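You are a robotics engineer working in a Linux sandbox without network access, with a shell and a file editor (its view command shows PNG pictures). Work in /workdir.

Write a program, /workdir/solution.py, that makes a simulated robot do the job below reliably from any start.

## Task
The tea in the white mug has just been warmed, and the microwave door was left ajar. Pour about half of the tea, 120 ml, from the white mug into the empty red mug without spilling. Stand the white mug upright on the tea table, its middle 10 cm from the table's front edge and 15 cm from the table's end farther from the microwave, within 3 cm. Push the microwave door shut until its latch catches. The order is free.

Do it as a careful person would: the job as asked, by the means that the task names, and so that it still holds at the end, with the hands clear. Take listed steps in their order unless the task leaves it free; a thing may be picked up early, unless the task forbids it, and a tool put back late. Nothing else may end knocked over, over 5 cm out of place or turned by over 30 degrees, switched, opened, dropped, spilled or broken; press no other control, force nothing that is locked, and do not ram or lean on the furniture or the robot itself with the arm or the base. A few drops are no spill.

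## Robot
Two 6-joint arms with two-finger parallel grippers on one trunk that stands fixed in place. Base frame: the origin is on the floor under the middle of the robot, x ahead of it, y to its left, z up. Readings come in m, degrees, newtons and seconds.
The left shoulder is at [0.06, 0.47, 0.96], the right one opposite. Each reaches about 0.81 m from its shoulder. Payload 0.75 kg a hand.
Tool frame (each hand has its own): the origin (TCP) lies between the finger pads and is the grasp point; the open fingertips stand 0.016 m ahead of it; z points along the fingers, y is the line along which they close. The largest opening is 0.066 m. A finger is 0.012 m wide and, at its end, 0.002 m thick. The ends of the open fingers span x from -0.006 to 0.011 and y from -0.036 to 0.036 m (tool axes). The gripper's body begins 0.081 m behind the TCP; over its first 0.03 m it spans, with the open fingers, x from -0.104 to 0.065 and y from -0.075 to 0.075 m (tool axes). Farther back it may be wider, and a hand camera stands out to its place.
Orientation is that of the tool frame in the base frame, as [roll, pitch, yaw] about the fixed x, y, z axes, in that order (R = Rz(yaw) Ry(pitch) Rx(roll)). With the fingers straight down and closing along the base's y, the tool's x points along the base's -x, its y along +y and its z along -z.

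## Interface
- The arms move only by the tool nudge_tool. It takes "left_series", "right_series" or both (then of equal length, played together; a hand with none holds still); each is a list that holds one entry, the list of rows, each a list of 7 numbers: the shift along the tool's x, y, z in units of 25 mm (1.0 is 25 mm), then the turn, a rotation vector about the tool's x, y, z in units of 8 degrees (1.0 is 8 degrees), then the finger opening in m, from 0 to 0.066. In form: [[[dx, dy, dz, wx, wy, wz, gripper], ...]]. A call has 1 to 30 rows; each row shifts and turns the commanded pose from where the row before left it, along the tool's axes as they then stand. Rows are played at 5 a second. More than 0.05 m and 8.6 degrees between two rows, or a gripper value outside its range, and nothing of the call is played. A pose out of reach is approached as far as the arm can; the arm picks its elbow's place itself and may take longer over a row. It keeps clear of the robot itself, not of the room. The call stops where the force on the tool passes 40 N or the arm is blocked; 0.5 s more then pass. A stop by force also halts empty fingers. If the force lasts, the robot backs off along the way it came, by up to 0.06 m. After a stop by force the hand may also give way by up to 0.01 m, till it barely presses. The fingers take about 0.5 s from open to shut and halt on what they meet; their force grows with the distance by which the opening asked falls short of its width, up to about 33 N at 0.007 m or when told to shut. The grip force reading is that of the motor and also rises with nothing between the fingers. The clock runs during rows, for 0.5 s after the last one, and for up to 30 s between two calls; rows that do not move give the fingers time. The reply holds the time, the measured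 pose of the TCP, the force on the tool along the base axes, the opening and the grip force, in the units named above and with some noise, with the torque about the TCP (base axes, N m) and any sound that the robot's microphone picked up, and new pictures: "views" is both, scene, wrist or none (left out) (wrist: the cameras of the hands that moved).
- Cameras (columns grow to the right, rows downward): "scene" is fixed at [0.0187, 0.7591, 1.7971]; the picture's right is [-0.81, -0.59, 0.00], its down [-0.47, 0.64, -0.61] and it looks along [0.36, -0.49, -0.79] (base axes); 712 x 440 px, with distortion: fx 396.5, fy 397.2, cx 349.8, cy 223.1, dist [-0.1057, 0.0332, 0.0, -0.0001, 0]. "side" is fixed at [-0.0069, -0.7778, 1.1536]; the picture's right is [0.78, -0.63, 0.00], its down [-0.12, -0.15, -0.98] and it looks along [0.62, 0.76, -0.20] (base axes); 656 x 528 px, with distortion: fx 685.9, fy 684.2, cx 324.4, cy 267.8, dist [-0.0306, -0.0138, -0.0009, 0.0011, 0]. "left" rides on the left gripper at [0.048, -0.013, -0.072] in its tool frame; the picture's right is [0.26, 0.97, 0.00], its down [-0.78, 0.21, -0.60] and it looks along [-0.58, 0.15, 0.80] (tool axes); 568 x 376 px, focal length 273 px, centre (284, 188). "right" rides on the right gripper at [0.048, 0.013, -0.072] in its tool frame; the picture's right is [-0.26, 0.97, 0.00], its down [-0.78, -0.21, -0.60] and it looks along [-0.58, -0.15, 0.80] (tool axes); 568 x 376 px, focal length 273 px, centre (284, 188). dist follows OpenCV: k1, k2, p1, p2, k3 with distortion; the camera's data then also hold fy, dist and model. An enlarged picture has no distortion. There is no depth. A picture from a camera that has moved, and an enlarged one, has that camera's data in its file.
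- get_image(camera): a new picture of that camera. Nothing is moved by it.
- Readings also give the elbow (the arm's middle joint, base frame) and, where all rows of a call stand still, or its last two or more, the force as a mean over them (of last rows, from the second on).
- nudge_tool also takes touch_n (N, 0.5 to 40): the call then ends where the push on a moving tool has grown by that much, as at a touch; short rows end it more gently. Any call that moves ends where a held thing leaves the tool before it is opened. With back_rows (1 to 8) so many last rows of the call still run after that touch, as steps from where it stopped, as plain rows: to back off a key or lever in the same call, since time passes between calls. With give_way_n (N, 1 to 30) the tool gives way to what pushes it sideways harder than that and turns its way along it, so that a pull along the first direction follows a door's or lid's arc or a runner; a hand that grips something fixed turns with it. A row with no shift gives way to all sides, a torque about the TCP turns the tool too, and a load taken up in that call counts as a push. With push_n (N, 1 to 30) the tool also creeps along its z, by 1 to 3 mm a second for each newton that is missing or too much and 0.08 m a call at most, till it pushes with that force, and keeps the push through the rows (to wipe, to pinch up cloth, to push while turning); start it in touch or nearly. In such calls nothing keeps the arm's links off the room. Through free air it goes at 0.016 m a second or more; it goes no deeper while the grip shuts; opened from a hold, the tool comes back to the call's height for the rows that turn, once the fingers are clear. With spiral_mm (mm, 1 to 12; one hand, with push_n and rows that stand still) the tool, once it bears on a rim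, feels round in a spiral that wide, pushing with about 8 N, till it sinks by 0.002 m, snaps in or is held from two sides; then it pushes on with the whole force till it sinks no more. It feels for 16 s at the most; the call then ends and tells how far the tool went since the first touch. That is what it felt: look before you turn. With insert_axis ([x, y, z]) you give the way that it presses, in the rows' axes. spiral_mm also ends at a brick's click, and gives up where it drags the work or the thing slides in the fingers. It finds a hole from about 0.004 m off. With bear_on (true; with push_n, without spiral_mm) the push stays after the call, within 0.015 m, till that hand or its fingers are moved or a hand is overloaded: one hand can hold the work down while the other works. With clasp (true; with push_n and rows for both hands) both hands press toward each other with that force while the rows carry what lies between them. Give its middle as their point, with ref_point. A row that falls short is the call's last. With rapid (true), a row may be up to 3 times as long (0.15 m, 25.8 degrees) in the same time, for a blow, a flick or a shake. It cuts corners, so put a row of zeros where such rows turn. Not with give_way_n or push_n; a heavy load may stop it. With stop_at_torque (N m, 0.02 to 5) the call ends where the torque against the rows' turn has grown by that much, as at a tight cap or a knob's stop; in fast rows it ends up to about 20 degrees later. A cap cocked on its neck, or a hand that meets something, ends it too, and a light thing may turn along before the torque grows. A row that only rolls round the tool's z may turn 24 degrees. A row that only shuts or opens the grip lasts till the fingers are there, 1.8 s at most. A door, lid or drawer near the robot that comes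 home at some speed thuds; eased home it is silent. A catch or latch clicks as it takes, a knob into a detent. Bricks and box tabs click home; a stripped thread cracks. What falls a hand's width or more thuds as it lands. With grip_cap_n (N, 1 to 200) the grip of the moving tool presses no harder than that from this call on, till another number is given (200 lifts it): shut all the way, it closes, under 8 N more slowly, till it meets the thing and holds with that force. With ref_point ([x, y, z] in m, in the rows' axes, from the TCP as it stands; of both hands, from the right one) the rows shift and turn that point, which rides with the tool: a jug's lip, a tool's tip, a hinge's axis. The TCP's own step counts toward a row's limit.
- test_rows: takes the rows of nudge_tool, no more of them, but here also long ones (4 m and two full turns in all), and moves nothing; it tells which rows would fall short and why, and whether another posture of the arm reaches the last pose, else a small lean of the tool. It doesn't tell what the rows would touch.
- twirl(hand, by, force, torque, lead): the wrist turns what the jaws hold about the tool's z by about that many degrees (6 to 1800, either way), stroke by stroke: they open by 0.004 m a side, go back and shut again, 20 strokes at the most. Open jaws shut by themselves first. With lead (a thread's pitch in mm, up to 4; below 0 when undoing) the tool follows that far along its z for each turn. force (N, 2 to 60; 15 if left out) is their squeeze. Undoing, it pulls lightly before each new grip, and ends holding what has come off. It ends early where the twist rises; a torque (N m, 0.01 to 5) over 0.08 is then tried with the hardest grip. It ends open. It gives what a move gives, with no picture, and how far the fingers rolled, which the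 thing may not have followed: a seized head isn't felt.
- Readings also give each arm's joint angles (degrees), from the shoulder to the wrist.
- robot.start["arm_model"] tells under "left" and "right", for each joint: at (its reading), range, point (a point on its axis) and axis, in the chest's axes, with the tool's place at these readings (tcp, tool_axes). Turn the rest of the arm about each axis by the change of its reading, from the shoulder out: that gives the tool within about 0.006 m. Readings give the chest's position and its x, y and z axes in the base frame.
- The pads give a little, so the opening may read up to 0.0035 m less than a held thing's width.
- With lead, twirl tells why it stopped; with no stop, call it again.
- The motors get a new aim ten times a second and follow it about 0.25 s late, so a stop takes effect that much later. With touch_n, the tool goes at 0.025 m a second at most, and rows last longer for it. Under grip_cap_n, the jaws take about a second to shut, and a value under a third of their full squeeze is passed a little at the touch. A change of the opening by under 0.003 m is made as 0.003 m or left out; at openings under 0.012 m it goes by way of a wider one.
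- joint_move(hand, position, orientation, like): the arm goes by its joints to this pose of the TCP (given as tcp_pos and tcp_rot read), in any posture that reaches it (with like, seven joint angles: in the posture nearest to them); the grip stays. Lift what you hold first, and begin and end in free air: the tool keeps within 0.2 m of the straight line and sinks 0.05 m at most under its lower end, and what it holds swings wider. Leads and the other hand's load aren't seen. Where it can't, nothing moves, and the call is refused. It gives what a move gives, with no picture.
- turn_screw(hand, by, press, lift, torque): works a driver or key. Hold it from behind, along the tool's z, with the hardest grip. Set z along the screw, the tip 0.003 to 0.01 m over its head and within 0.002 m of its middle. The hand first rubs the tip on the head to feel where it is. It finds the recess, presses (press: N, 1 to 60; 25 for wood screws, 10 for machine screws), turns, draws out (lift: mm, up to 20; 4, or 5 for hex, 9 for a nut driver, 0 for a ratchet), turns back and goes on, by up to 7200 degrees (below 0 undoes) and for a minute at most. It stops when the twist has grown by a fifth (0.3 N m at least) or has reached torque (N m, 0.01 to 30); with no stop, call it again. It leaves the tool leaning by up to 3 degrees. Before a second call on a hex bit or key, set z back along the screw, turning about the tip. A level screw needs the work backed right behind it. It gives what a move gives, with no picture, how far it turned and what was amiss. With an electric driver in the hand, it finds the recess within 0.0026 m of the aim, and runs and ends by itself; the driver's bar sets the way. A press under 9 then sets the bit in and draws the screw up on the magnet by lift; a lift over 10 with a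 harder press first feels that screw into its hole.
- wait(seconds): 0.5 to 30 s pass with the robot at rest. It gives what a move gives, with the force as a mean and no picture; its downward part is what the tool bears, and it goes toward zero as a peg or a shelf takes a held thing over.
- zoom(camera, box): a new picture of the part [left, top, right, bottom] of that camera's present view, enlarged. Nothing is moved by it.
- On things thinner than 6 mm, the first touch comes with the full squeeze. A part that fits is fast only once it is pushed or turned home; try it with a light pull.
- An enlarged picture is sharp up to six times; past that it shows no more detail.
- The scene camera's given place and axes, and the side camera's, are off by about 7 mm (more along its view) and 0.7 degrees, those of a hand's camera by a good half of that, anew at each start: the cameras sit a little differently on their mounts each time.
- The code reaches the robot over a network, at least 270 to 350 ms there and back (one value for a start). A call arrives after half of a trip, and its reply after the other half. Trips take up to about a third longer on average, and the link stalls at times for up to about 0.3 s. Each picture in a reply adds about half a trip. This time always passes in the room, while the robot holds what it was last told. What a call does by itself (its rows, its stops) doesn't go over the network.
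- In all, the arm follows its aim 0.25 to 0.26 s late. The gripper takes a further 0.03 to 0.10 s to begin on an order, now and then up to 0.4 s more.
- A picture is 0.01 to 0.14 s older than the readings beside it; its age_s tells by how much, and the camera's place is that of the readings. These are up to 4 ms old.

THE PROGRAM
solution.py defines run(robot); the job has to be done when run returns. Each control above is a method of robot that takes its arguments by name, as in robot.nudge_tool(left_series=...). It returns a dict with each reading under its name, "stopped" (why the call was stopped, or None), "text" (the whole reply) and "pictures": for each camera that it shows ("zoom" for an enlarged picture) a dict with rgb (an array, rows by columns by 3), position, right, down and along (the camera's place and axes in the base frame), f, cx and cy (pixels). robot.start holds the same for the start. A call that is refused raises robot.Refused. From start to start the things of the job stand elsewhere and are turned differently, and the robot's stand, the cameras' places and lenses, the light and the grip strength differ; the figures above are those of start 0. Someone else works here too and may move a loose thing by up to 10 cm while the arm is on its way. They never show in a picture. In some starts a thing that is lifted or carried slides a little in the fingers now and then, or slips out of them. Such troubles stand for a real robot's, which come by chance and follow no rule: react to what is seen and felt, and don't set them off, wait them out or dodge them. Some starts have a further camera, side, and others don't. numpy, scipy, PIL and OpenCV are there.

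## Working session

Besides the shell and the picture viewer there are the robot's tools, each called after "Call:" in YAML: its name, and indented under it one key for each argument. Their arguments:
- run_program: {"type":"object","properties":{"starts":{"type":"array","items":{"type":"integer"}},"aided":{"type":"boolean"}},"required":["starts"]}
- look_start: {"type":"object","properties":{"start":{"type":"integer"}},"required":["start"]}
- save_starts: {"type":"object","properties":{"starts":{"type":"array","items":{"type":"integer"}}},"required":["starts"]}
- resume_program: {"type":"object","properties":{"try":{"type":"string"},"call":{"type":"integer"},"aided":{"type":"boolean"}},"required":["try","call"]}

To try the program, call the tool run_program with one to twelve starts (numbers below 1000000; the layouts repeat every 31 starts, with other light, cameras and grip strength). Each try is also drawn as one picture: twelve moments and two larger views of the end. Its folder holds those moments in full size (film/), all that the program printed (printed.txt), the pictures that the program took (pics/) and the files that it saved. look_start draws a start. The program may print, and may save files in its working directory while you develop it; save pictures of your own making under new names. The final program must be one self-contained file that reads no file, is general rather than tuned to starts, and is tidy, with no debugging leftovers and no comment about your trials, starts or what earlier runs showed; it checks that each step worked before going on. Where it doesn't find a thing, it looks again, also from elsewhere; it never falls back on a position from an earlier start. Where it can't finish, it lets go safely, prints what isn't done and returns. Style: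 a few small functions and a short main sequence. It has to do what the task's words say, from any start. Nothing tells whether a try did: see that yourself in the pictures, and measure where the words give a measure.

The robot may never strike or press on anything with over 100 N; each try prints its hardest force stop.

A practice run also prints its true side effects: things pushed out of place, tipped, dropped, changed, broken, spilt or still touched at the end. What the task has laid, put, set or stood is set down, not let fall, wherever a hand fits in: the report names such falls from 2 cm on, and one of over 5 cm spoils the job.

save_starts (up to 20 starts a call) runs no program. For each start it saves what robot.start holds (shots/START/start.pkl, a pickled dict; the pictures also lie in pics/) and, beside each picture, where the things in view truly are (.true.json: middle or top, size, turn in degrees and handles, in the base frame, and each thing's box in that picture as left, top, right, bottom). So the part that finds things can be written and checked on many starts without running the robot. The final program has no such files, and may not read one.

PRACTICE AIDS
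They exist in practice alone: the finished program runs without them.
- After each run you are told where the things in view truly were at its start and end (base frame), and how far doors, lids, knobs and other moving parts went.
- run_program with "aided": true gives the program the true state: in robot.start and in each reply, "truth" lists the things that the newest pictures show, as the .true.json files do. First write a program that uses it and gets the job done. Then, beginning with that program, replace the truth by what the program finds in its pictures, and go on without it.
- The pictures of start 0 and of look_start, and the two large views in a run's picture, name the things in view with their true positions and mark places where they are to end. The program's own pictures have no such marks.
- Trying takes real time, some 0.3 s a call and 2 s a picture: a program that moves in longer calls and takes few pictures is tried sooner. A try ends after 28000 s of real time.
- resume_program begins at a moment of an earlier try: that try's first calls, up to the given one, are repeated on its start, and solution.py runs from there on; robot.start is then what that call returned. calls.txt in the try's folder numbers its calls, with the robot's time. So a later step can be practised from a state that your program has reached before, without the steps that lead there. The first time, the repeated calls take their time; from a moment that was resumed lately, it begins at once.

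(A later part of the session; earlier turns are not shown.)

```bash
cd /workdir; ls; cat mk.sh; cat src/a_geom.py
```

```text
an1.py
an2.py
an3.py
an4.py
devlib.py
e1.py
e2.py
e3.py
e4.py
e5.py
ed.py
lay.py
lib0.py
mk.sh
mont.py
pics
pr.sh
runs
shots
solution.py
src
start0
summ.py
t1.py
t10.py
t11.py
t2.py
t3.py
t4.py
t5.py
t6.py
t7.py
t8.py
t9.py
v
#!/bin/bash
cd /workdir; cat src/a_geom.py src/b_vision.py src/c_motion.py src/d_task.py $1 src/z_dev.py > solution.py; python -c "import ast;ast.parse(open('solution.py').read())"
"""Shuts the microwave, pours 120 ml of tea into the red mug and stands the white mug on its spot.

The hands lie some degrees off their readings. So each wrist picture is matched against outlines of
the things in it, and one running estimate holds both the things' places and the arms' errors.
Lengths are in metres, angles in degrees, and poses are 4 x 4 matrices.
"""
import cv2
import numpy as np
from scipy.spatial.transform import Rotation

WANTED_ML = 120
SPOT = np.array([0.10, -0.15, 0.0])  # from the table's front corner at the end far from the microwave

TABLE_TOP = 0.78
MUG_RADIUS, MUG_FOOT, MUG_HEIGHT, MUG_BORE, MUG_FLOOR = 0.0392, 0.0379, 0.0938, 0.0348, 0.006
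HANDLE = np.array([(44, 0, 77.7), (52.5, 0, 79.1), (60.1, 0, 75.7), (67.9, 0, 67.1), (70.8, 0, 56.1),
                   (69.4, 0, 45.5), (62.9, 0, 33.5), (54.7, 0, 22.9), (46.7, 0, 17.7)]) / 1000
HANDLE_HALF_THICK, HANDLE_HALF_WIDE = 0.0048, 0.0071
DOOR_WIDTH, OVEN_WIDTH, DOOR_FOOT, DOOR_TOP = 0.32, 0.43, 0.013, 0.26
FINGER = np.array([(-18.8, 37.7, -33.3), (-1.1, 33, 16.7), (8.5, 33, 16.7), (8.5, 34.9, 16.7),
                   (14.5, 47.8, -13.3)]) / 1000
OPEN = 0.066
X, Y, Z = np.eye(3)


class Trouble(Exception):
    """A step could not be done."""


# ---------------------------------------------------------------- geometry

def unit(v):
    return v / np.linalg.norm(v, axis=-1, keepdims=True)


def shift(offset):
    pose = np.eye(4)
    pose[:3, 3] = offset
    return pose


def turn(vector):
    pose = np.eye(4)
    pose[:3, :3] = cv2.Rodrigues(np.radians(np.asarray(vector, float)))[0]
    return pose


def invert(pose):
    return np.linalg.inv(pose)


def apply(pose, points):
    return np.asarray(points) @ pose[:3, :3].T + pose[:3, 3]


def rotation_of(pose):
    return Rotation.from_matrix(pose[:3, :3]).as_rotvec(degrees=True)


def heading_of(vector):
    return np.degrees(np.arctan2(vector[1], vector[0]))


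def aim(position, heading, pitch, roll=0):
    """A tool pose that points along `heading`, `pitch` below level; at roll 0 the camera is underneath."""
    return shift(position) @ turn(Z * heading) @ turn(Y * (90 + pitch)) @ turn(Z * roll)


def between(start, end, share):
    swing = turn(rotation_of(invert(start) @ end) * share)
    return shift((end - start)[:3, 3] * share) @ start @ swing


class Arm:
    """Kinematics of one arm, by its six moving joints."""
    MOVING = [0, 1, 3, 4, 5, 6]

    def __init__(self, start, side):
        model = start["arm_model"][side]
        chest = shift(start["chest position"])
        chest[:3, :3] = Rotation.from_matrix(np.transpose(start["chest axes"])).as_matrix()
        self.home, self.limits, axes, points = (
            np.array(model[key], float)[self.MOVING] for key in ("at", "range", "axis", "point"))
        self.axes, self.points = unit(axes) @ chest[:3, :3].T, apply(chest, points)
        self.tip = chest @ shift(model["tcp"])
        self.tip[:3, :3] = chest[:3, :3] @ Rotation.from_matrix(np.transpose(model["tool_axes"])).as_matrix()

    def links(self, joints):
        pose = np.eye(4)
        for axis, point, angle in zip(self.axes, self.points, joints - self.home):
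            pose = pose @ shift(point) @ turn(axis * angle) @ shift(-point)
            yield pose

    def tool(self, joints):
        return list(self.links(joints))[-1] @ self.tip

    def jacobian(self, joints):
        """The tool's shift and turn for each degree of each joint."""
        links = list(self.links(joints))
        tip = (links[-1] @ self.tip)[:3, 3]
        axes = np.array([link[:3, :3] @ axis for link, axis in zip(links, self.axes)])
        levers = np.array([tip - apply(link, point) for link, point in zip(links, self.points)])
        return np.hstack([np.radians(np.cross(axes, levers)), axes]).T

    def solve(self, goal, joints):
        """Joint angles near `joints` that put the tool at `goal`, or None."""
        scale = np.array([100, 100, 100, 1, 1, 1])
        for _ in range(40):
            pose = self.tool(joints)
            error = scale * np.r_[(goal - pose)[:3, 3], rotation_of(goal @ invert(pose))]
            if np.abs(error).max() < 0.005:
                inside = (joints > self.limits[:, 0] + 3) & (joints < self.limits[:, 1] - 3)
                return joints if inside.all() else None
            slope = scale[:, None] * self.jacobian(joints)
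            step = np.linalg.solve(slope.T @ slope + 1e-4 * np.eye(6), slope.T @ error)
            joints = joints + step * min(1, 15 / np.abs(step).max())
        return None
```

```bash
cd /workdir; cat src/b_vision.py
```

```text
# ---------------------------------------------------------------- outlines
# An outline is an array of short segments, each with its thing on the left as seen from the eye.

def segments(points):
    return np.stack([points[:-1], points[1:]], axis=1)


def stroke(start, end, count):
    return segments(np.linspace(start, end, count + 1))


def arc(radius, height, start, end, count):
    angle = np.linspace(start, end, count + 1)
    return segments(np.c_[radius * np.cos(angle), radius * np.sin(angle), np.full(count + 1, height)])


def finger_outline(eye):
    one = np.concatenate([stroke(*FINGER[:2], 12), stroke(*FINGER[1:3], 8), stroke(*FINGER[3:], 12)])
    return np.concatenate([one * [1, -1, 1], one[:, ::-1]])


def table_outline(eye):
    return np.concatenate([stroke(0.35 * X, 0 * X, 35), stroke(0 * X, -0.8 * Y, 80)])


def door_outline(eye):
    foot, free = DOOR_FOOT * Z, -DOOR_WIDTH * Y
    return np.concatenate([stroke(foot, foot + free, 50), stroke(foot + free, 0.06 * Z + free, 10)])


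def body_outline(eye):
    facing = np.arctan2(eye[1], eye[0])
    half = np.arccos(min(0.9, MUG_RADIUS / np.hypot(*eye[:2])))
    left, right = facing - half, facing + half
    top = arc(MUG_RADIUS, MUG_HEIGHT, right, left + 2 * np.pi * (eye[2] > MUG_HEIGHT), 28)
    foot = arc(MUG_FOOT, 0.002, left, right - 2 * np.pi * (eye[2] < 0), 22)
    return np.concatenate([top, foot[1:-1], stroke(top[-1, 1], foot[0, 0], 18)[1:-1],
                           stroke(foot[-1, 1], top[0, 0], 18)[1:-1]])


def crosses_body(points, eye):
    """Which points, given in a mug's frame, lie on a line of sight through that mug's body."""
    rays = points + np.linspace(-0.12, 0.12, 81)[:, None, None] * unit(eye - points)
    within = (np.hypot(rays[..., 0], rays[..., 1]) < MUG_RADIUS) & (rays[..., 2] > 0) & (rays[..., 2] < MUG_HEIGHT)
    return within.any(0)


def handle_outline(eye):
    """Both flanks of the handle's bar, where they stand clear of the mug's body."""
    bar = np.array([np.interp(np.linspace(0, 8, 21), range(9), column) for column in HANDLE.T]).T
    along = unit(np.gradient(bar, axis=0))
    flank, thick, wide = unit(np.cross(along, eye - bar)), HANDLE_HALF_THICK * np.cross(along, Y), HANDLE_HALF_WIDE * Y
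    a, b = (flank * thick).sum(1, keepdims=True), (flank * wide).sum(1, keepdims=True)
    reach = (a * thick + b * wide) / np.hypot(a, b)
    flanks = np.concatenate([segments(bar + reach), segments(bar - reach)[:, ::-1]])
    return flanks[~crosses_body(flanks.mean(1), eye)]


def mug_outline(eye):
    return np.concatenate([body_outline(eye), handle_outline(eye)])


def red_mug_outline(eye):
    facing = np.arctan2(eye[1], eye[0])
    lining = arc(MUG_RADIUS - 0.0015, MUG_HEIGHT - 0.001, facing + 1.3, facing - 1.3, 20)
    return np.concatenate([mug_outline(eye), lining])


# ---------------------------------------------------------------- pictures

def whiteness(light, a, b):
    return light - 1.2 * np.hypot(a, b)


def redness(light, a, b):
    return np.maximum(a, 0.4 * a)


def greenness(light, a, b):
    return 0.6 * light - a - 0.3 * b


def darkness(light, a, b):
    return -light - 0.5 * np.hypot(a, b)


def sample(image, pixels):
    """Image values at these pixels; NaN outside the picture."""
    if not pixels.size:
        return np.zeros(pixels.shape[:-1])
    flat = pixels.reshape(len(pixels), -1, 2).astype(np.float32)
    values = cv2.remap(image, flat, None, cv2.INTER_LINEAR, borderMode=cv2.BORDER_CONSTANT, borderValue=np.nan)
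    return values.reshape(pixels.shape[:-1])


class View:
    """A wrist camera's picture, with the joint readings of its moment."""

    def __init__(self, picture, side, joints):
        self.side, self.joints = side, joints
        self.focal, self.centre = picture["f"], np.array([picture["cx"], picture["cy"]])
        self.lab = cv2.cvtColor(picture["rgb"].astype(np.float32) / 255, cv2.COLOR_RGB2Lab)
        self.covered = np.zeros(self.lab.shape[:2], np.uint8)

    def project(self, points):
        """Pixels of points given in the camera's frame."""
        return self.centre + self.focal * points[..., :2] / np.maximum(points[..., 2:], 0.005)

    def lay(self, outline, pose):
        """Of an outline at this pose before the camera: the points ahead, their pixels and outward normals."""
        outline = outline(invert(pose)[:3, 3])
        outline = outline[apply(pose, outline)[..., 2].min(1) > 0.02]
        ends, points = self.project(apply(pose, outline)), outline.mean(1)
        return points, self.project(apply(pose, points)), unit(ends[:, 1] - ends[:, 0] + 1e-9)[:, ::-1] * [-1, 1]

    def cover(self, pixels):
        """Leaves the hull of these pixels out of all matching."""
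        hull = cv2.convexHull(np.clip(pixels, -30000, 30000).astype(np.int32))
        cv2.fillConvexPoly(self.covered, hull, 1)
        cv2.polylines(self.covered, [hull], True, 1, 7)

    def shade(self, colour, blur):
        image = cv2.GaussianBlur(colour(*cv2.split(self.lab)), (0, 0), blur)
        return np.where(self.covered, np.nan, image).astype(np.float32)


def contrast(image, pixels, normals, span):
    """By how much the image is stronger inside an outline than outside."""
    return sample(image, pixels - span * normals) - sample(image, pixels + span * normals)


def support(image, pixels, normals, span):
    """How well an outline lies on edges; points out of sight count for nothing."""
    return np.nansum(np.tanh(np.maximum(contrast(image, pixels, normals, span), 0) / 25) - 0.25, axis=-1)


# ---------------------------------------------------------------- the running estimate

COLOURS = {"fingers": darkness, "table": greenness, "door": darkness, "white": whiteness, "held": whiteness,
           "red": redness}
SLOTS = {name: slice(6 * i, 6 * i + 6) for i, name in enumerate(
    ["left", "right", "left camera", "right camera", "table", "door", "white", "held", "red"])}


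def pose_of(numbers):
    return shift(numbers[:3]) @ turn(np.r_[numbers[3:5], 0]) @ turn(Z * numbers[5])


def numbers_of(pose):
    lean = unit(np.cross(Z, pose[:3, 2]) + 1e-12) * np.degrees(np.arccos(min(1, pose[2, 2])))
    return np.r_[pose[:3, 3], lean[:2], heading_of((turn(-lean) @ pose)[:, 0])]


class World:
    """A Gaussian estimate of the joints' offsets, the cameras' mounts and the things' poses."""

    def __init__(self, start):
        self.arms = {side: Arm(start, side) for side in ("left", "right")}
        self.mean, self.spread = np.zeros(6 * len(SLOTS)), np.eye(6 * len(SLOTS)) * 1e-12
        self.mounts, self.grip, self.seen_at = {}, np.eye(4), {}
        self.outlines = {"fingers": finger_outline, "table": table_outline, "door": door_outline, "held": mug_outline}
        self.random = np.random.default_rng(0)
        for side, arm in self.arms.items():
            picture = start["pictures"][side]
            camera = shift(picture["position"])
            camera[:3, :3] = Rotation.from_matrix(np.c_[picture["right"], picture["down"], picture["along"]]).as_matrix()
            self.mounts[side], self.seen_at[side] = invert(arm.tool(arm.home)) @ camera, arm.home
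            self.assume(side + " camera", np.zeros(6), [0.003, 0.003, 0.005, 0.4, 0.4, 0.4])
            errors = np.linalg.inv(arm.jacobian(arm.home)) * [0.004, 0.004, 0.004, 2.5, 2.5, 3.5]
            self.spread[SLOTS[side], SLOTS[side]] = errors @ errors.T + 0.1 * np.eye(6)

    def assume(self, name, mean, deviation):
        slot = SLOTS[name]
        self.spread[slot], self.spread[:, slot] = 0, 0
        self.mean[slot], self.spread[slot, slot] = mean, np.diag(np.square(deviation) + 1e-12)

    def loosen(self, name, deviation):
        self.spread[SLOTS[name], SLOTS[name]] += np.diag(np.square(deviation))

    def tool(self, side, joints, state=None):
        state = self.mean if state is None else state
        return self.arms[side].tool(joints[side] + state[SLOTS[side]])

    def camera(self, side, joints, state=None):
        state = self.mean if state is None else state
        return self.tool(side, joints, state) @ self.mounts[side] @ pose_of(state[SLOTS[side + " camera"]])

    def place(self, name, joints=None, state=None):
        state = self.mean if state is None else state
        pose = pose_of(state[SLOTS[name]])
        return self.tool("left", joints, state) @ self.grip @ pose if name == "held" else pose

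    def relative(self, view, name, state=None):
        """A thing's pose in the frame of the view's camera."""
        state = self.mean if state is None else state
        if name == "fingers":
            return invert(self.mounts[view.side] @ pose_of(state[SLOTS[view.side + " camera"]]))
        return invert(self.camera(view.side, view.joints, state)) @ self.place(name, view.joints, state)

    def view(self, picture, side, joints):
        """Takes in a picture; the joints' offsets have drifted a little on the way to it."""
        for arm, angles in joints.items():
            self.loosen(arm, np.full(6, 0.25 * min(1, np.abs(angles - self.seen_at[arm]).max() / 40) ** 0.5))
            self.seen_at[arm] = angles
        view = View(picture, side, joints)
        for mirror in ([1, 1, 1], [1, -1, 1]):
            pixels = view.project(apply(self.relative(view, "fingers"), FINGER * mirror))
            view.cover(np.r_[pixels, pixels[[1, 3]] + 20 * (pixels[[0, 4]] - pixels[[1, 3]])])
        return view

    def trace(self, view, name, state):
        """A thing's outline in the picture: pixels, outward normals, and the pixels' slope by the state."""
        middle, pixels, normals = view.lay(self.outlines[name], self.relative(view, name, state))
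        slope = np.zeros(pixels.shape + state.shape)
        for slot in {view.side + " camera", view.side, name, "left" if name == "held" else name} & set(SLOTS):
            for i in range(SLOTS[slot].start, SLOTS[slot].stop):
                nudged = self.relative(view, name, state + 1e-5 * (np.arange(len(state)) == i))
                slope[..., i] = (view.project(apply(nudged, middle)) - pixels) / 1e-5
        return pixels, normals, slope

    def roam(self, view, name, state, reach):
        """A random search, coarse to fine, for the state that lays the outline on edges of its colour."""
        prior, root = np.linalg.inv(self.spread), np.linalg.cholesky(self.spread)
        while reach > 1.5:
            pixels, normals, slope = self.trace(view, name, state)
            span = np.clip(reach / 3, 1.5, 5)
            image = view.shade(COLOURS[name], span / 2)
            inside = np.isfinite(sample(image, pixels))
            if inside.sum() < 10:
                break
            across = np.einsum("nd,ndk->nk", normals[inside], slope[inside]) @ root / inside.sum() ** 0.5
            effects, ways = (part[:6] for part in np.linalg.svd(across, full_matrices=False)[1:])
            sizes = (effects > 0.3) / np.sqrt(0.5 + (effects / reach) ** 2)
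            steps = self.random.standard_normal((1500, 6)) * sizes @ ways @ root.T
            score = support(image, pixels + np.tensordot(steps, slope, (1, 2)), normals, span)
            off = state + steps - self.mean
            best = np.argsort(((off @ prior) * off).sum(1) * 0.25 - score)[:5]
            state, reach = state + steps[best[:1 if reach > 6 else 5]].mean(0), reach / 1.7
        return state

    def settle(self, view, name, state):
        """Draws the outline onto the nearest edges; gives state, spread and the shares in view and on edges."""
        prior, scale = np.linalg.inv(self.spread), (view.focal / 273) ** 0.5
        image = view.shade(COLOURS[name], 0.8 * scale)
        for reach in scale * np.array([5, 4, 3, 2.5, 2.5]):
            pixels, normals, slope = self.trace(view, name, state)
            offsets = np.linspace(-reach, reach, 41)
            found = contrast(image, pixels + offsets[:, None, None] * normals, normals, scale)
            inside, found = np.isfinite(found).all(0), np.nan_to_num(found)
            miss, strength = offsets[found.argmax(0)], np.clip(found.max(0) / 8, 0, 1)
            weight = inside * strength ** 2 * (1 - (miss / reach) ** 2) ** 2
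            across = np.einsum("nd,ndk->nk", normals, slope)
            spread = np.linalg.inv(prior + across.T * weight @ across / scale ** 2)
            state = state + spread @ (across.T * weight @ miss / scale ** 2 - prior @ (state - self.mean))
        return state, spread, inside.mean(), weight.sum() / max(1, inside.sum())

    def match(self, view, name, reach=30, least=0.3):
        """Finds a thing within about `reach` pixels of its estimate and learns from it; tells if it did."""
        state, spread, in_view, on_edges = self.settle(view, name, self.roam(view, name, self.mean, reach))
        note("match", name, view, in_view, on_edges, self, state)  # DEV
        if in_view < least or on_edges < 0.55:
            return False
        self.mean, self.spread = state, (spread + spread.T) / 2
        return True

    def find_mug(self, view, name):
        """Searches the table's front half for a mug, and then round the mug for its handle."""
        camera, colour = invert(self.camera(view.side, view.joints)), COLOURS[name]

        def likeliest(outline, poses, span):
            image = view.shade(colour, span / 2)
            return numbers_of(max(poses, key=lambda pose: support(image, *view.lay(outline, camera @ pose)[1:], span)))

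        table = self.place("table")
        spots = [table @ shift([x, y, 0]) for x in np.arange(0.03, 0.3, 0.01) for y in np.arange(-0.87, 0, 0.01)]
        self.assume(name, likeliest(body_outline, spots, 4), [0.01, 0.01, 0, 0, 0, 0])
        self.outlines[name] = body_outline
        if not self.match(view, name, 8, 0.6):
            return False
        turned = [self.place(name) @ turn(Z * angle) for angle in range(0, 360, 4)]
        self.assume(name, likeliest(handle_outline, turned, 2), [0.005, 0.005, 0, 0, 0, 8])
        self.outlines[name] = red_mug_outline if name == "red" else mug_outline
        return self.match(view, name, 0, 0.6)

    def tea_in(self, view, name):
        """The millilitres in an upright mug, from where its far wall meets the tea; None if that is not seen."""
        pose = self.relative(view, name)
        eye = invert(pose)[:3, 3]
        far = np.arctan2(-eye[1], -eye[0])
        heights = np.arange(MUG_FLOOR - 0.01, MUG_HEIGHT - 0.005, 0.00025)
        wall = np.array([arc(MUG_BORE, height, far - 0.7, far + 0.7, 24).mean(1) for height in heights])
        exits = wall + (eye - wall) * ((MUG_HEIGHT - wall[..., 2:]) / (eye[2] - wall[..., 2:]))
        tone = sample(view.shade(whiteness, 0.8), view.project(apply(pose, wall)))
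        tone[np.hypot(exits[..., 0], exits[..., 1]) > MUG_BORE - 0.001] = np.nan
        rise = tone[8:] - tone[:-8]
        seen = np.isfinite(rise).sum(1) >= 8
        if not seen.any():
            return None
        steps = np.nanmedian(rise[seen], axis=1)
        level = heights[4:-4][seen][steps.argmax()]
        note("level", name, view, level, steps.max(), heights, tone)  # DEV
        return 1e6 * np.pi * MUG_BORE ** 2 * (level - MUG_FLOOR) if steps.max() > 10 else None
```

```bash
cd /workdir; cat src/c_motion.py src/d_task.py src/z_dev.py
```

```text
# ---------------------------------------------------------------- moving and looking

# A joint's command leads its reading by this much while the joint moves down or up its scale.
LEAD_DOWN = np.array([-0.25, -1.9, -0.6, -0.25, -0.25, -0.25])
LEAD_UP = np.array([0.25, -0.3, -0.1, 0.25, 0.25, 0.25])
REST = {"left": [0.30, 0.42, 1.10], "right": [0.33, -0.27, 1.10]}


class Rig:
    """The robot, steered by the hands' estimated true poses."""

    def __init__(self, robot):
        self.robot, self.world = robot, World(robot.start)
        self.gap = {side: OPEN for side in REST}
        self.lead = {side: (LEAD_DOWN + LEAD_UP) / 2 for side in REST}
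        self.heard, self.holding = "", False
        self.read(robot.start)

    def read(self, reply):
        self.reply, self.heard = reply, self.heard + reply.get("text", "")
        self.joints = {side: np.array(reply[side + "_joint angles"])[Arm.MOVING] for side in REST}

    def tool(self, side):
        return self.world.tool(side, self.joints)

    def place(self, name):
        return self.world.place(name, self.joints)

    def posture(self, side, goal, joints):
        """Joint readings near `joints` at which the hand is truly at `goal`, or None."""
        offsets = self.world.mean[SLOTS[side]]
        found = self.world.arms[side].solve(goal, joints + offsets)
        return None if found is None else found - offsets

    def route(self, side, goals, pace=0.028, swing=6.0):
        """Joint readings along straight lines through the goals, or None if the arm cannot follow them."""
        pose, path = self.tool(side), [self.joints[side]]
        for goal in goals:
            length = max(np.linalg.norm((goal - pose)[:3, 3]) / pace, np.linalg.norm(rotation_of(invert(pose) @ goal)) / swing)
            for share in np.linspace(0, 1, int(length) + 2)[1:]:
                path.append(self.posture(side, between(pose, goal, share), path[-1]))
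                if path[-1] is None or np.abs(path[-1] - path[-2]).max() > 25:
                    return None
            pose = goal
        return path

    def follow(self, side, path, **options):
        """Plays up to 30 steps of a path, taking up the joints' play where they turn back; tells if all ran."""
        arm, lead, rows = self.world.arms[side], self.lead[side], []
        for here, there in zip(path, path[1:]):
            after = np.clip(lead + 4 * (there - here), LEAD_DOWN, LEAD_UP)
            step, lead = invert(arm.tool(here + lead)) @ arm.tool(there + after), after
            rows.append(np.r_[step[:3, 3] / 0.025, rotation_of(step) / 8, self.gap[side]].tolist())
        expected = self.joints[side] + path[-1] - path[0]
        self.read(self.robot.nudge_tool(**{side + "_series": [rows]}, **options))
        self.lead[side] = np.clip(lead + expected - self.joints[side], LEAD_DOWN, LEAD_UP)
        return not self.reply["stopped"]

    def move(self, side, *goals, pace=0.028, swing=6.0, **options):
        path = self.route(side, goals, pace, swing)
        if path is None:
            raise Trouble(f"the {side} arm cannot reach where it has to go")
        done = all(self.follow(side, path[i:i + 31], **options) for i in range(0, len(path) - 1, 30))
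        note("move", side, goals[-1], self)  # DEV
        return done

    def go(self, side, *goals, within=0.01, **speed):
        """Moves through the goals and corrects until the hand is near enough to the last."""
        for _ in range(4):
            if not self.move(side, *goals, **speed):
                raise Trouble(f"the {side} arm was stopped: {self.reply['stopped']}")
            goals = goals[-1:]
            if np.linalg.norm((self.tool(side) - goals[0])[:3, 3]) < within:
                return

    def fingers(self, side, gap):
        self.gap[side] = gap
        self.follow(side, [self.joints[side]] * 6)
        return self.reply[side + "_finger_gap"]

    def wait(self, seconds):
        self.read(self.robot.wait(seconds=seconds))

    def postures(self, side, goal, bend):
        """The postures that reach a goal with the wrist bent to the side of `bend`, the easiest first."""
        seeds = [np.array([-30 if side == "right" else 0, 20, 90, twist, 60 * bend, roll]) * [-1, 1, 1, 1, 1, 1]
                 for twist in (-120, 0, 120) for roll in (-120, 0, 120)]
        found = [self.posture(side, goal, seed) for seed in seeds]
        return sorted((q for q in found if q is not None and q[4] * bend > 0), key=lambda q: np.abs(q[3:]).max())

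    def travel(self, side, goal, bend=1):
        """Brings an empty hand to a goal, turning it over at its resting place where need be; tells if it could."""
        if self.joints[side][4] * bend < 0 or self.route(side, [goal]) is None:
            turned = shift(REST[side] - goal[:3, 3]) @ goal
            choices = self.postures(side, goal, bend)
            posture = self.posture(side, turned, choices[0]) if choices else None
            if posture is None:
                return False
            self.go(side, shift(REST[side] - self.tool(side)[:3, 3]) @ self.tool(side), within=0.03)
            pose = self.world.arms[side].tool(posture)
            angles = Rotation.from_matrix(pose[:3, :3]).as_euler("xyz", degrees=True)
            self.read(self.robot.joint_move(hand=side, position=pose[:3, 3].tolist(), orientation=angles.tolist(),
                                            like=np.insert(posture, 2, 0).tolist()))
            if self.route(side, [goal]) is None:
                return False
        self.go(side, goal, within=0.02)
        return True

    def watching(self, side, target, heading, elevation, distance, roll=0, row=110):
        """The tool pose whose camera sees `target` from that bearing, mid-picture in that row."""
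        mount = self.world.mounts[side]
        ray = mount[:3, :3] @ unit(np.array([0, (row - 188) / 273, 1]))
        level = turn(unit(np.cross(ray, Z)) * np.degrees(np.arccos(ray[2])))
        return aim(target, heading, elevation, roll) @ shift(-distance * Z) @ level @ shift(-mount[:3, 3])

    def look(self, side, point=None, radius=0.07):
        """A new view of a wrist camera, enlarged round a point if one is given and in the picture."""
        if point is not None:
            x, y, depth = apply(invert(self.world.camera(side, self.joints)), point)
            picture = self.robot.start["pictures"][side]
            size = np.array(picture["rgb"].shape[1::-1])
            half = size * min(0.5, picture["f"] * radius / max(depth, 0.01) / size[1])
            middle = np.clip(size / 2 + picture["f"] * np.array([x, y]) / max(depth, 0.01), half, size - half)
            box = np.r_[middle - half, middle + half].astype(int).tolist()
            return self.world.view(self.robot.zoom(camera=side, box=box)["pictures"]["zoom"], side, self.joints)
        return self.world.view(self.robot.get_image(camera=side)["pictures"][side], side, self.joints)


# ---------------------------------------------------------------- the job

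GRASP = shift([0.063, 0.002, 0.035]) @ turn(Y * 32) @ aim([0, 0, 0], 90, 33)  # the tool in the mug's frame
SAG = 8
LIP = np.array([-MUG_BORE, 0, MUG_HEIGHT])


def measure_table(rig):
    """Finds each camera's fingers, and the table's front edge and free end."""
    world = rig.world
    world.assume("table", [0.48, 0.45, TABLE_TOP, 0, 0, 0], [0.05, 0.08, 0, 0, 0, 2])
    for side in REST:
        world.match(View(rig.robot.start["pictures"][side], side, rig.joints), "fingers", 15)
    found = 0
    for position, heading in (([0.36, 0.40, 1.08], 0), ([0.46, 0.40, 1.06], -65), ([0.36, 0.50, 1.05], -20),
                              ([0.38, 0.30, 1.08], 10)):
        if rig.travel("left", aim(position, heading, 90)):
            view = rig.look("left")
            found += world.match(view, "table", 100, 0.2)
        if found >= 2 and world.spread[SLOTS["table"], SLOTS["table"]][1, 1] < 0.02 ** 2:
            return view
    raise Trouble("the table's corner was not found")


def look_at_door(rig):
    """The angle by which the door stands open, or None if it is not seen."""
    world = rig.world
    for along, heading in ((-0.62, 15), (-0.55, 30), (-0.7, 0)):
        if rig.travel("right", rig.watching("right", apply(world.place("table"), [0.12, along, 0]), heading, 58, 0.38, row=130)):
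            view = rig.look("right")
            world.match(view, "table", 60, 0.15)
            if world.match(view, "door", 60, 0.5):
                return (world.mean[SLOTS["table"]] - world.mean[SLOTS["door"]])[5]
    return None


def shut_door(rig):
    world = rig.world
    world.assume("door", numbers_of(world.place("table") @ shift([0.2, -0.38, 0]) @ turn(Z * -20)), [0.03, 0.04, 0, 0, 0, 8])
    angle = look_at_door(rig)
    if angle is None:
        raise Trouble("the microwave's door was not found")
    door = world.place("door")

    def pushing(opening, standoff=0.0):
        return door @ turn(Z * (angle - opening)) @ aim([-0.017 - standoff, -0.21, 0.205], 8, 12)

    rig.fingers("right", 0.0)
    rig.travel("right", shift(0.03 * Z) @ pushing(angle, 0.08))
    rig.go("right", pushing(angle, 0.03))
    rig.heard = ""
    rig.move("right", *(pushing(a) for a in np.linspace(angle, 4, 4)), pace=0.006)
    for k in range(10):
        rig.move("right", rig.tool("right") @ turn(Y * -12) @ shift(0.005 * Z) @ turn(Y * 12), pace=0.002)
        note("text", rig.reply["text"][:10], rig.reply["right_force"], rig.reply["stopped"], [t.get("now") for t in rig.robot.get_image(camera="scene").get("truth", []) if "door" in t["name"]])  # DEV
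        if "click" in rig.heard or rig.reply["stopped"]:
            note("text", rig.heard[-900:])  # DEV
            break
    rig.move("right", pushing(0, 0.15))
    rig.fingers("right", OPEN)
    world.loosen("door", [0, 0, 0, 0, 0, 3])
    world.mean[SLOTS["door"]][5] += angle
    note("text", "door after", look_at_door(rig))  # DEV


def locate_white(rig):
    world = rig.world
    for along in (-0.22, -0.38, -0.1, -0.5):
        if rig.travel("left", rig.watching("left", apply(world.place("table"), [0.1, along, 0.05]), -60, 55, 0.33, row=130)):
            view = rig.look("left")
            world.match(view, "table", 20, 0.15)
            if world.find_mug(view, "white"):
                break
    else:
        raise Trouble("the white mug was not found")
    middle = apply(world.place("white"), 0.06 * Z)
    rig.travel("left", rig.watching("left", middle, -60, 58, 0.28, row=100))
    view = rig.look("left", middle, 0.08)
    world.loosen("white", [0.005, 0.005, 0, 0, 0, 5])
    world.match(view, "white")
    return world.tea_in(view, "white")


def take_white(rig):
    world = rig.world
    rig.travel("left", shift(0.05 * Z) @ world.place("white") @ GRASP @ shift(-0.16 * Z), -1)
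    for standoff in (0.13, 0.065):
        rig.go("left", world.place("white") @ GRASP @ shift(-standoff * Z), within=0.005)
        world.loosen("white", [0.008, 0.008, 0.002, 0, 0, 4])
        if not world.match(rig.look("left"), "white"):
            raise Trouble("lost the mug")
    rig.fingers("left", 0.028)
    for standoff in (0.045, 0.028, 0.012, 0):
        rig.go("left", world.place("white") @ GRASP @ shift(-standoff * Z), within=0.002, pace=0.008)
    gap = rig.fingers("left", 0.0)
    note("text", "gap", gap, rig.reply["left_grip_force"])  # DEV
    mug = world.place("white")
    world.grip = invert(GRASP) @ shift(GRASP[:3, 3]) @ turn(-SAG * Y) @ shift(-GRASP[:3, 3])
    world.assume("held", np.zeros(6), [0.005, 0.005, 0.008, 3, 5, 5])
    rig.go("left", shift(0.03 * Z) @ mug @ invert(world.grip), pace=0.005, swing=2)
    rig.go("left", shift(0.125 * Z) @ mug @ invert(world.grip), pace=0.012)


def watch_red(rig):
    world = rig.world
    for along in (-0.42, -0.55, -0.3):
        if rig.travel("right", rig.watching("right", apply(world.place("table"), [0.09, along, 0.05]), 60, 52, 0.38, 160, 215)):
            view = rig.look("right")
            world.match(view, "table", 30, 0.15)
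            if world.find_mug(view, "red"):
                break
    else:
        raise Trouble("the red mug was not found")
    target = apply(world.place("red"), 0.11 * Z) - 0.03 * X
    for heading in (85, 75, 65, 55):
        pose = rig.watching("right", target, heading, 55, 0.36, 160, 230)
        if rig.route("right", [pose]) is not None:
            rig.go("right", pose, within=0.02)
            break
    note("text", "heading", heading)  # DEV
    view = rig.look("right")
    world.match(view, "table", 15, 0.15)
    world.match(view, "red", 15)
    view = rig.look("right", apply(world.place("red"), 0.06 * Z))
    world.match(view, "red", 15)
    world.tea_in(view, "red")


def left_in_mug(tilt):
    """The millilitres that a mug holds at this tilt."""
    x = np.linspace(-MUG_BORE, MUG_BORE, 201)
    depth = np.maximum(0, MUG_HEIGHT - MUG_FLOOR - (x + MUG_BORE) * np.tan(np.radians(tilt)))
    return 1e6 * (2 * np.sqrt(np.maximum(0, MUG_BORE ** 2 - x ** 2)) * depth).sum() * (x[1] - x[0])


def tilt_for(millilitres):
    tilts = np.arange(85, 0, -0.5)
    return np.interp(millilitres, [left_in_mug(tilt) for tilt in tilts], tilts)


def pouring(red, heading, tilt, back=0.012, gap=0.015):
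    """The white mug's pose with its lip over the red mug, as low as leaves that gap between the two."""
    mug = shift(apply(red, MUG_HEIGHT * Z)) @ turn(Z * heading) @ shift(-back * X) @ turn(Y * tilt) @ turn(Z * 180) @ shift(-LIP)
    obstacles = apply(red, np.r_[arc(MUG_RADIUS, MUG_HEIGHT, 0, 2 * np.pi, 36)[:, 0], HANDLE * 1.07])
    while True:
        x, y, z = apply(invert(mug), obstacles).T
        beside, beyond = np.hypot(x, y) - MUG_RADIUS, np.abs(z - MUG_HEIGHT / 2) - MUG_HEIGHT / 2
        if np.hypot(np.maximum(beside, 0), np.maximum(beyond, 0)).min() > gap:
            return mug
        mug = shift(0.001 * Z) @ mug


def carry(rig, *poses, **speed):
    hold = invert(rig.place("held")) @ rig.tool("left")
    rig.go("left", *(pose @ hold for pose in poses), **{"within": 0.005, "pace": 0.012, "swing": 3, **speed})


def check_held(rig):
    rig.world.loosen("held", [0.002, 0.002, 0.002, 1, 2, 1])
    view = rig.look("right", apply(rig.place("held"), 0.05 * Z) - 0.02 * Z, 0.11)
    return rig.world.match(view, "held", 40)


def pour(rig, tea):
    world, heading = rig.world, 10
    red = world.place("red")
    carry(rig, shift(0.01 * Z) @ pouring(red, heading, 0))
    check_held(rig)
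    first, last = tilt_for(tea), tilt_for(tea - WANTED_ML)
    note("text", "tea", tea, first, last)  # DEV
    carry(rig, *(pouring(red, heading, tilt) for tilt in np.linspace(0, first - 8, 6)))
    check_held(rig)
    for tilt in np.arange(first - 4, last + 1, 3):
        carry(rig, pouring(red, heading, tilt), swing=1)
        check_held(rig)
        rig.wait(1.5)
        view = rig.look("right", apply(red, 0.07 * Z))
        view.cover(view.lay(body_outline, world.relative(view, "held"))[1])
        note("text", "tilt", tilt, np.degrees(np.arccos(rig.place("held")[2, 2])), world.tea_in(view, "red"))  # DEV
    carry(rig, *(pouring(red, heading, t) for t in np.linspace(tilt, 0, 12)))
    check_held(rig)


def set_down(rig):
    world = rig.world
    spot = world.place("table") @ shift(SPOT) @ turn(Z * 180) @ shift(-0.0095 * X)
    carry(rig, shift(0.12 * Z) @ spot)
    note("text", "poured", world.tea_in(rig.look("right", apply(world.place("red"), 0.06 * Z)), "red"))  # DEV
    carry(rig, shift(0.025 * Z) @ spot)
    for _ in range(14):
        height = rig.place("held")[2, 3]
        hold = invert(rig.place("held")) @ rig.tool("left")
        rig.move("left", shift((height - TABLE_TOP - 0.005) * Z) @ spot @ hold, pace=0.002)
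        note("text", "down", height, rig.place("held")[2, 3], rig.reply["left_force"])  # DEV
        if height - rig.place("held")[2, 3] < 0.001 and height < TABLE_TOP + 0.01:
            break
    world.assume("white", numbers_of(spot), [0.01, 0.01, 0, 0, 0, 8])
    pose = rig.tool("left")
    rig.fingers("left", 0.028)
    rig.go("left", pose @ shift(-0.07 * Z), pace=0.008)
    rig.fingers("left", OPEN)
    rig.travel("left", rig.watching("left", apply(spot, 0.05 * Z), -80, 45, 0.33, row=150), -1)
    view = rig.look("left")
    world.match(view, "table", 15, 0.15)
    world.match(view, "white")
    note("text", "placed", apply(invert(world.place("table")) @ world.place("white"), 0.0095 * X))  # DEV


def run(robot):
    rig = Rig(robot)
    measure_table(rig)
    shut_door(rig)
    tea = locate_white(rig)
    watch_red(rig)
    take_white(rig)
    pour(rig, tea)
    set_down(rig)


# ---------------- development wrapper
import pickle, time, traceback
np.set_printoptions(precision=4, suppress=True, linewidth=200)
LOG, NOTES, COUNT = [], [], [0]
class Logged:
    def __init__(s, robot): s.r, s.start, s.Refused = robot, robot.start, robot.Refused
    def __getattr__(s, name):
        def call(**kw):
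            out = getattr(s.r, name)(**kw); LOG.append((name, kw, out)); return out
        return call
def say(*a): NOTES.append(f"[{len(LOG)}] " + " ".join(f"{x:.4g}" if isinstance(x, float) else str(x) for x in a))
def note(kind, *a):
    if kind == "text": say(*a)
    elif kind == "move":
        side, goal, rig = a; t = rig.tool(side)
        say("  mv", side[0], "t", rig.reply["time"], goal[:3, 3].round(3), "err", ((t - goal)[:3, 3] * 1000).round(1), rotation_of(t @ invert(goal)).round(1), "q", rig.joints[side].round(), "F", rig.reply[side + "_force"], rig.reply[side + "_finger_gap"], rig.reply["stopped"] or "")
    elif kind == "match":
        name, view, in_view, on_edges, w, state = a
        lab = f"{COUNT[0]} {name} {in_view:.2f} {on_edges:.2f}"
        say("match", lab, numbers_of(w.place(name, view.joints, state)) if name in SLOTS else state[SLOTS[view.side + " camera"]], state[SLOTS["held"]] if name == "held" else "")
        im = (cv2.cvtColor(view.lab, cv2.COLOR_Lab2RGB)[:, :, ::-1] * 255).clip(0, 255).astype(np.uint8)
        im = cv2.resize(im, None, fx=2, fy=2); m = cv2.resize(view.covered, None, fx=2, fy=2) > 0; im[m] = (im[m] * 0.8 + [40, 0, 0]).clip(0, 255)
        for u in view.lay(w.outlines[name], w.relative(view, name, state))[1]:
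            if np.abs(u).max() < 3000: cv2.circle(im, tuple(np.round(u * 2 + .5).astype(int)), 2, (255, 0, 255), -1)
        cv2.putText(im, lab, (10, 740), 0, 1.2, (0, 0, 0), 7); cv2.putText(im, lab, (10, 740), 0, 1.2, (255, 255, 255), 2)
        cv2.imwrite(f"ov{COUNT[0]:03d}.jpg", im); COUNT[0] += 1
    elif kind == "level":
        name, view, level, step, heights, tone = a
        say("level", COUNT[0], name, level * 1000, "step", float(step))
        im = (cv2.cvtColor(view.lab, cv2.COLOR_Lab2RGB)[:, :, ::-1] * 255).clip(0, 255).astype(np.uint8); im = cv2.resize(im, None, fx=2, fy=2)
        t = cv2.resize((np.nan_to_num(tone[::-1], nan=-30) * 2 + 60).clip(0, 255).astype(np.uint8), (96, 752)); im[:, :96] = t[..., None]
        v = int(752 * (heights[-1] - level) / (heights[-1] - heights[0])); cv2.line(im, (80, v), (120, v), (255, 0, 255), 2)
        cv2.putText(im, f"{COUNT[0]} {name} {level*1000:.1f}", (110, 740), 0, 1.2, (255, 255, 255), 2)
        cv2.imwrite(f"ov{COUNT[0]:03d}.jpg", im); COUNT[0] += 1
_run = run
def run(robot):
    try: _run(Logged(robot))
    except Exception:
        say(traceback.format_exc()); print(traceback.format_exc()[-500:])
    finally:
        open("notes.txt", "w").write("\n".join(NOTES) + "\n"); pickle.dump((robot.start, LOG), open("log.pkl", "wb"))
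```

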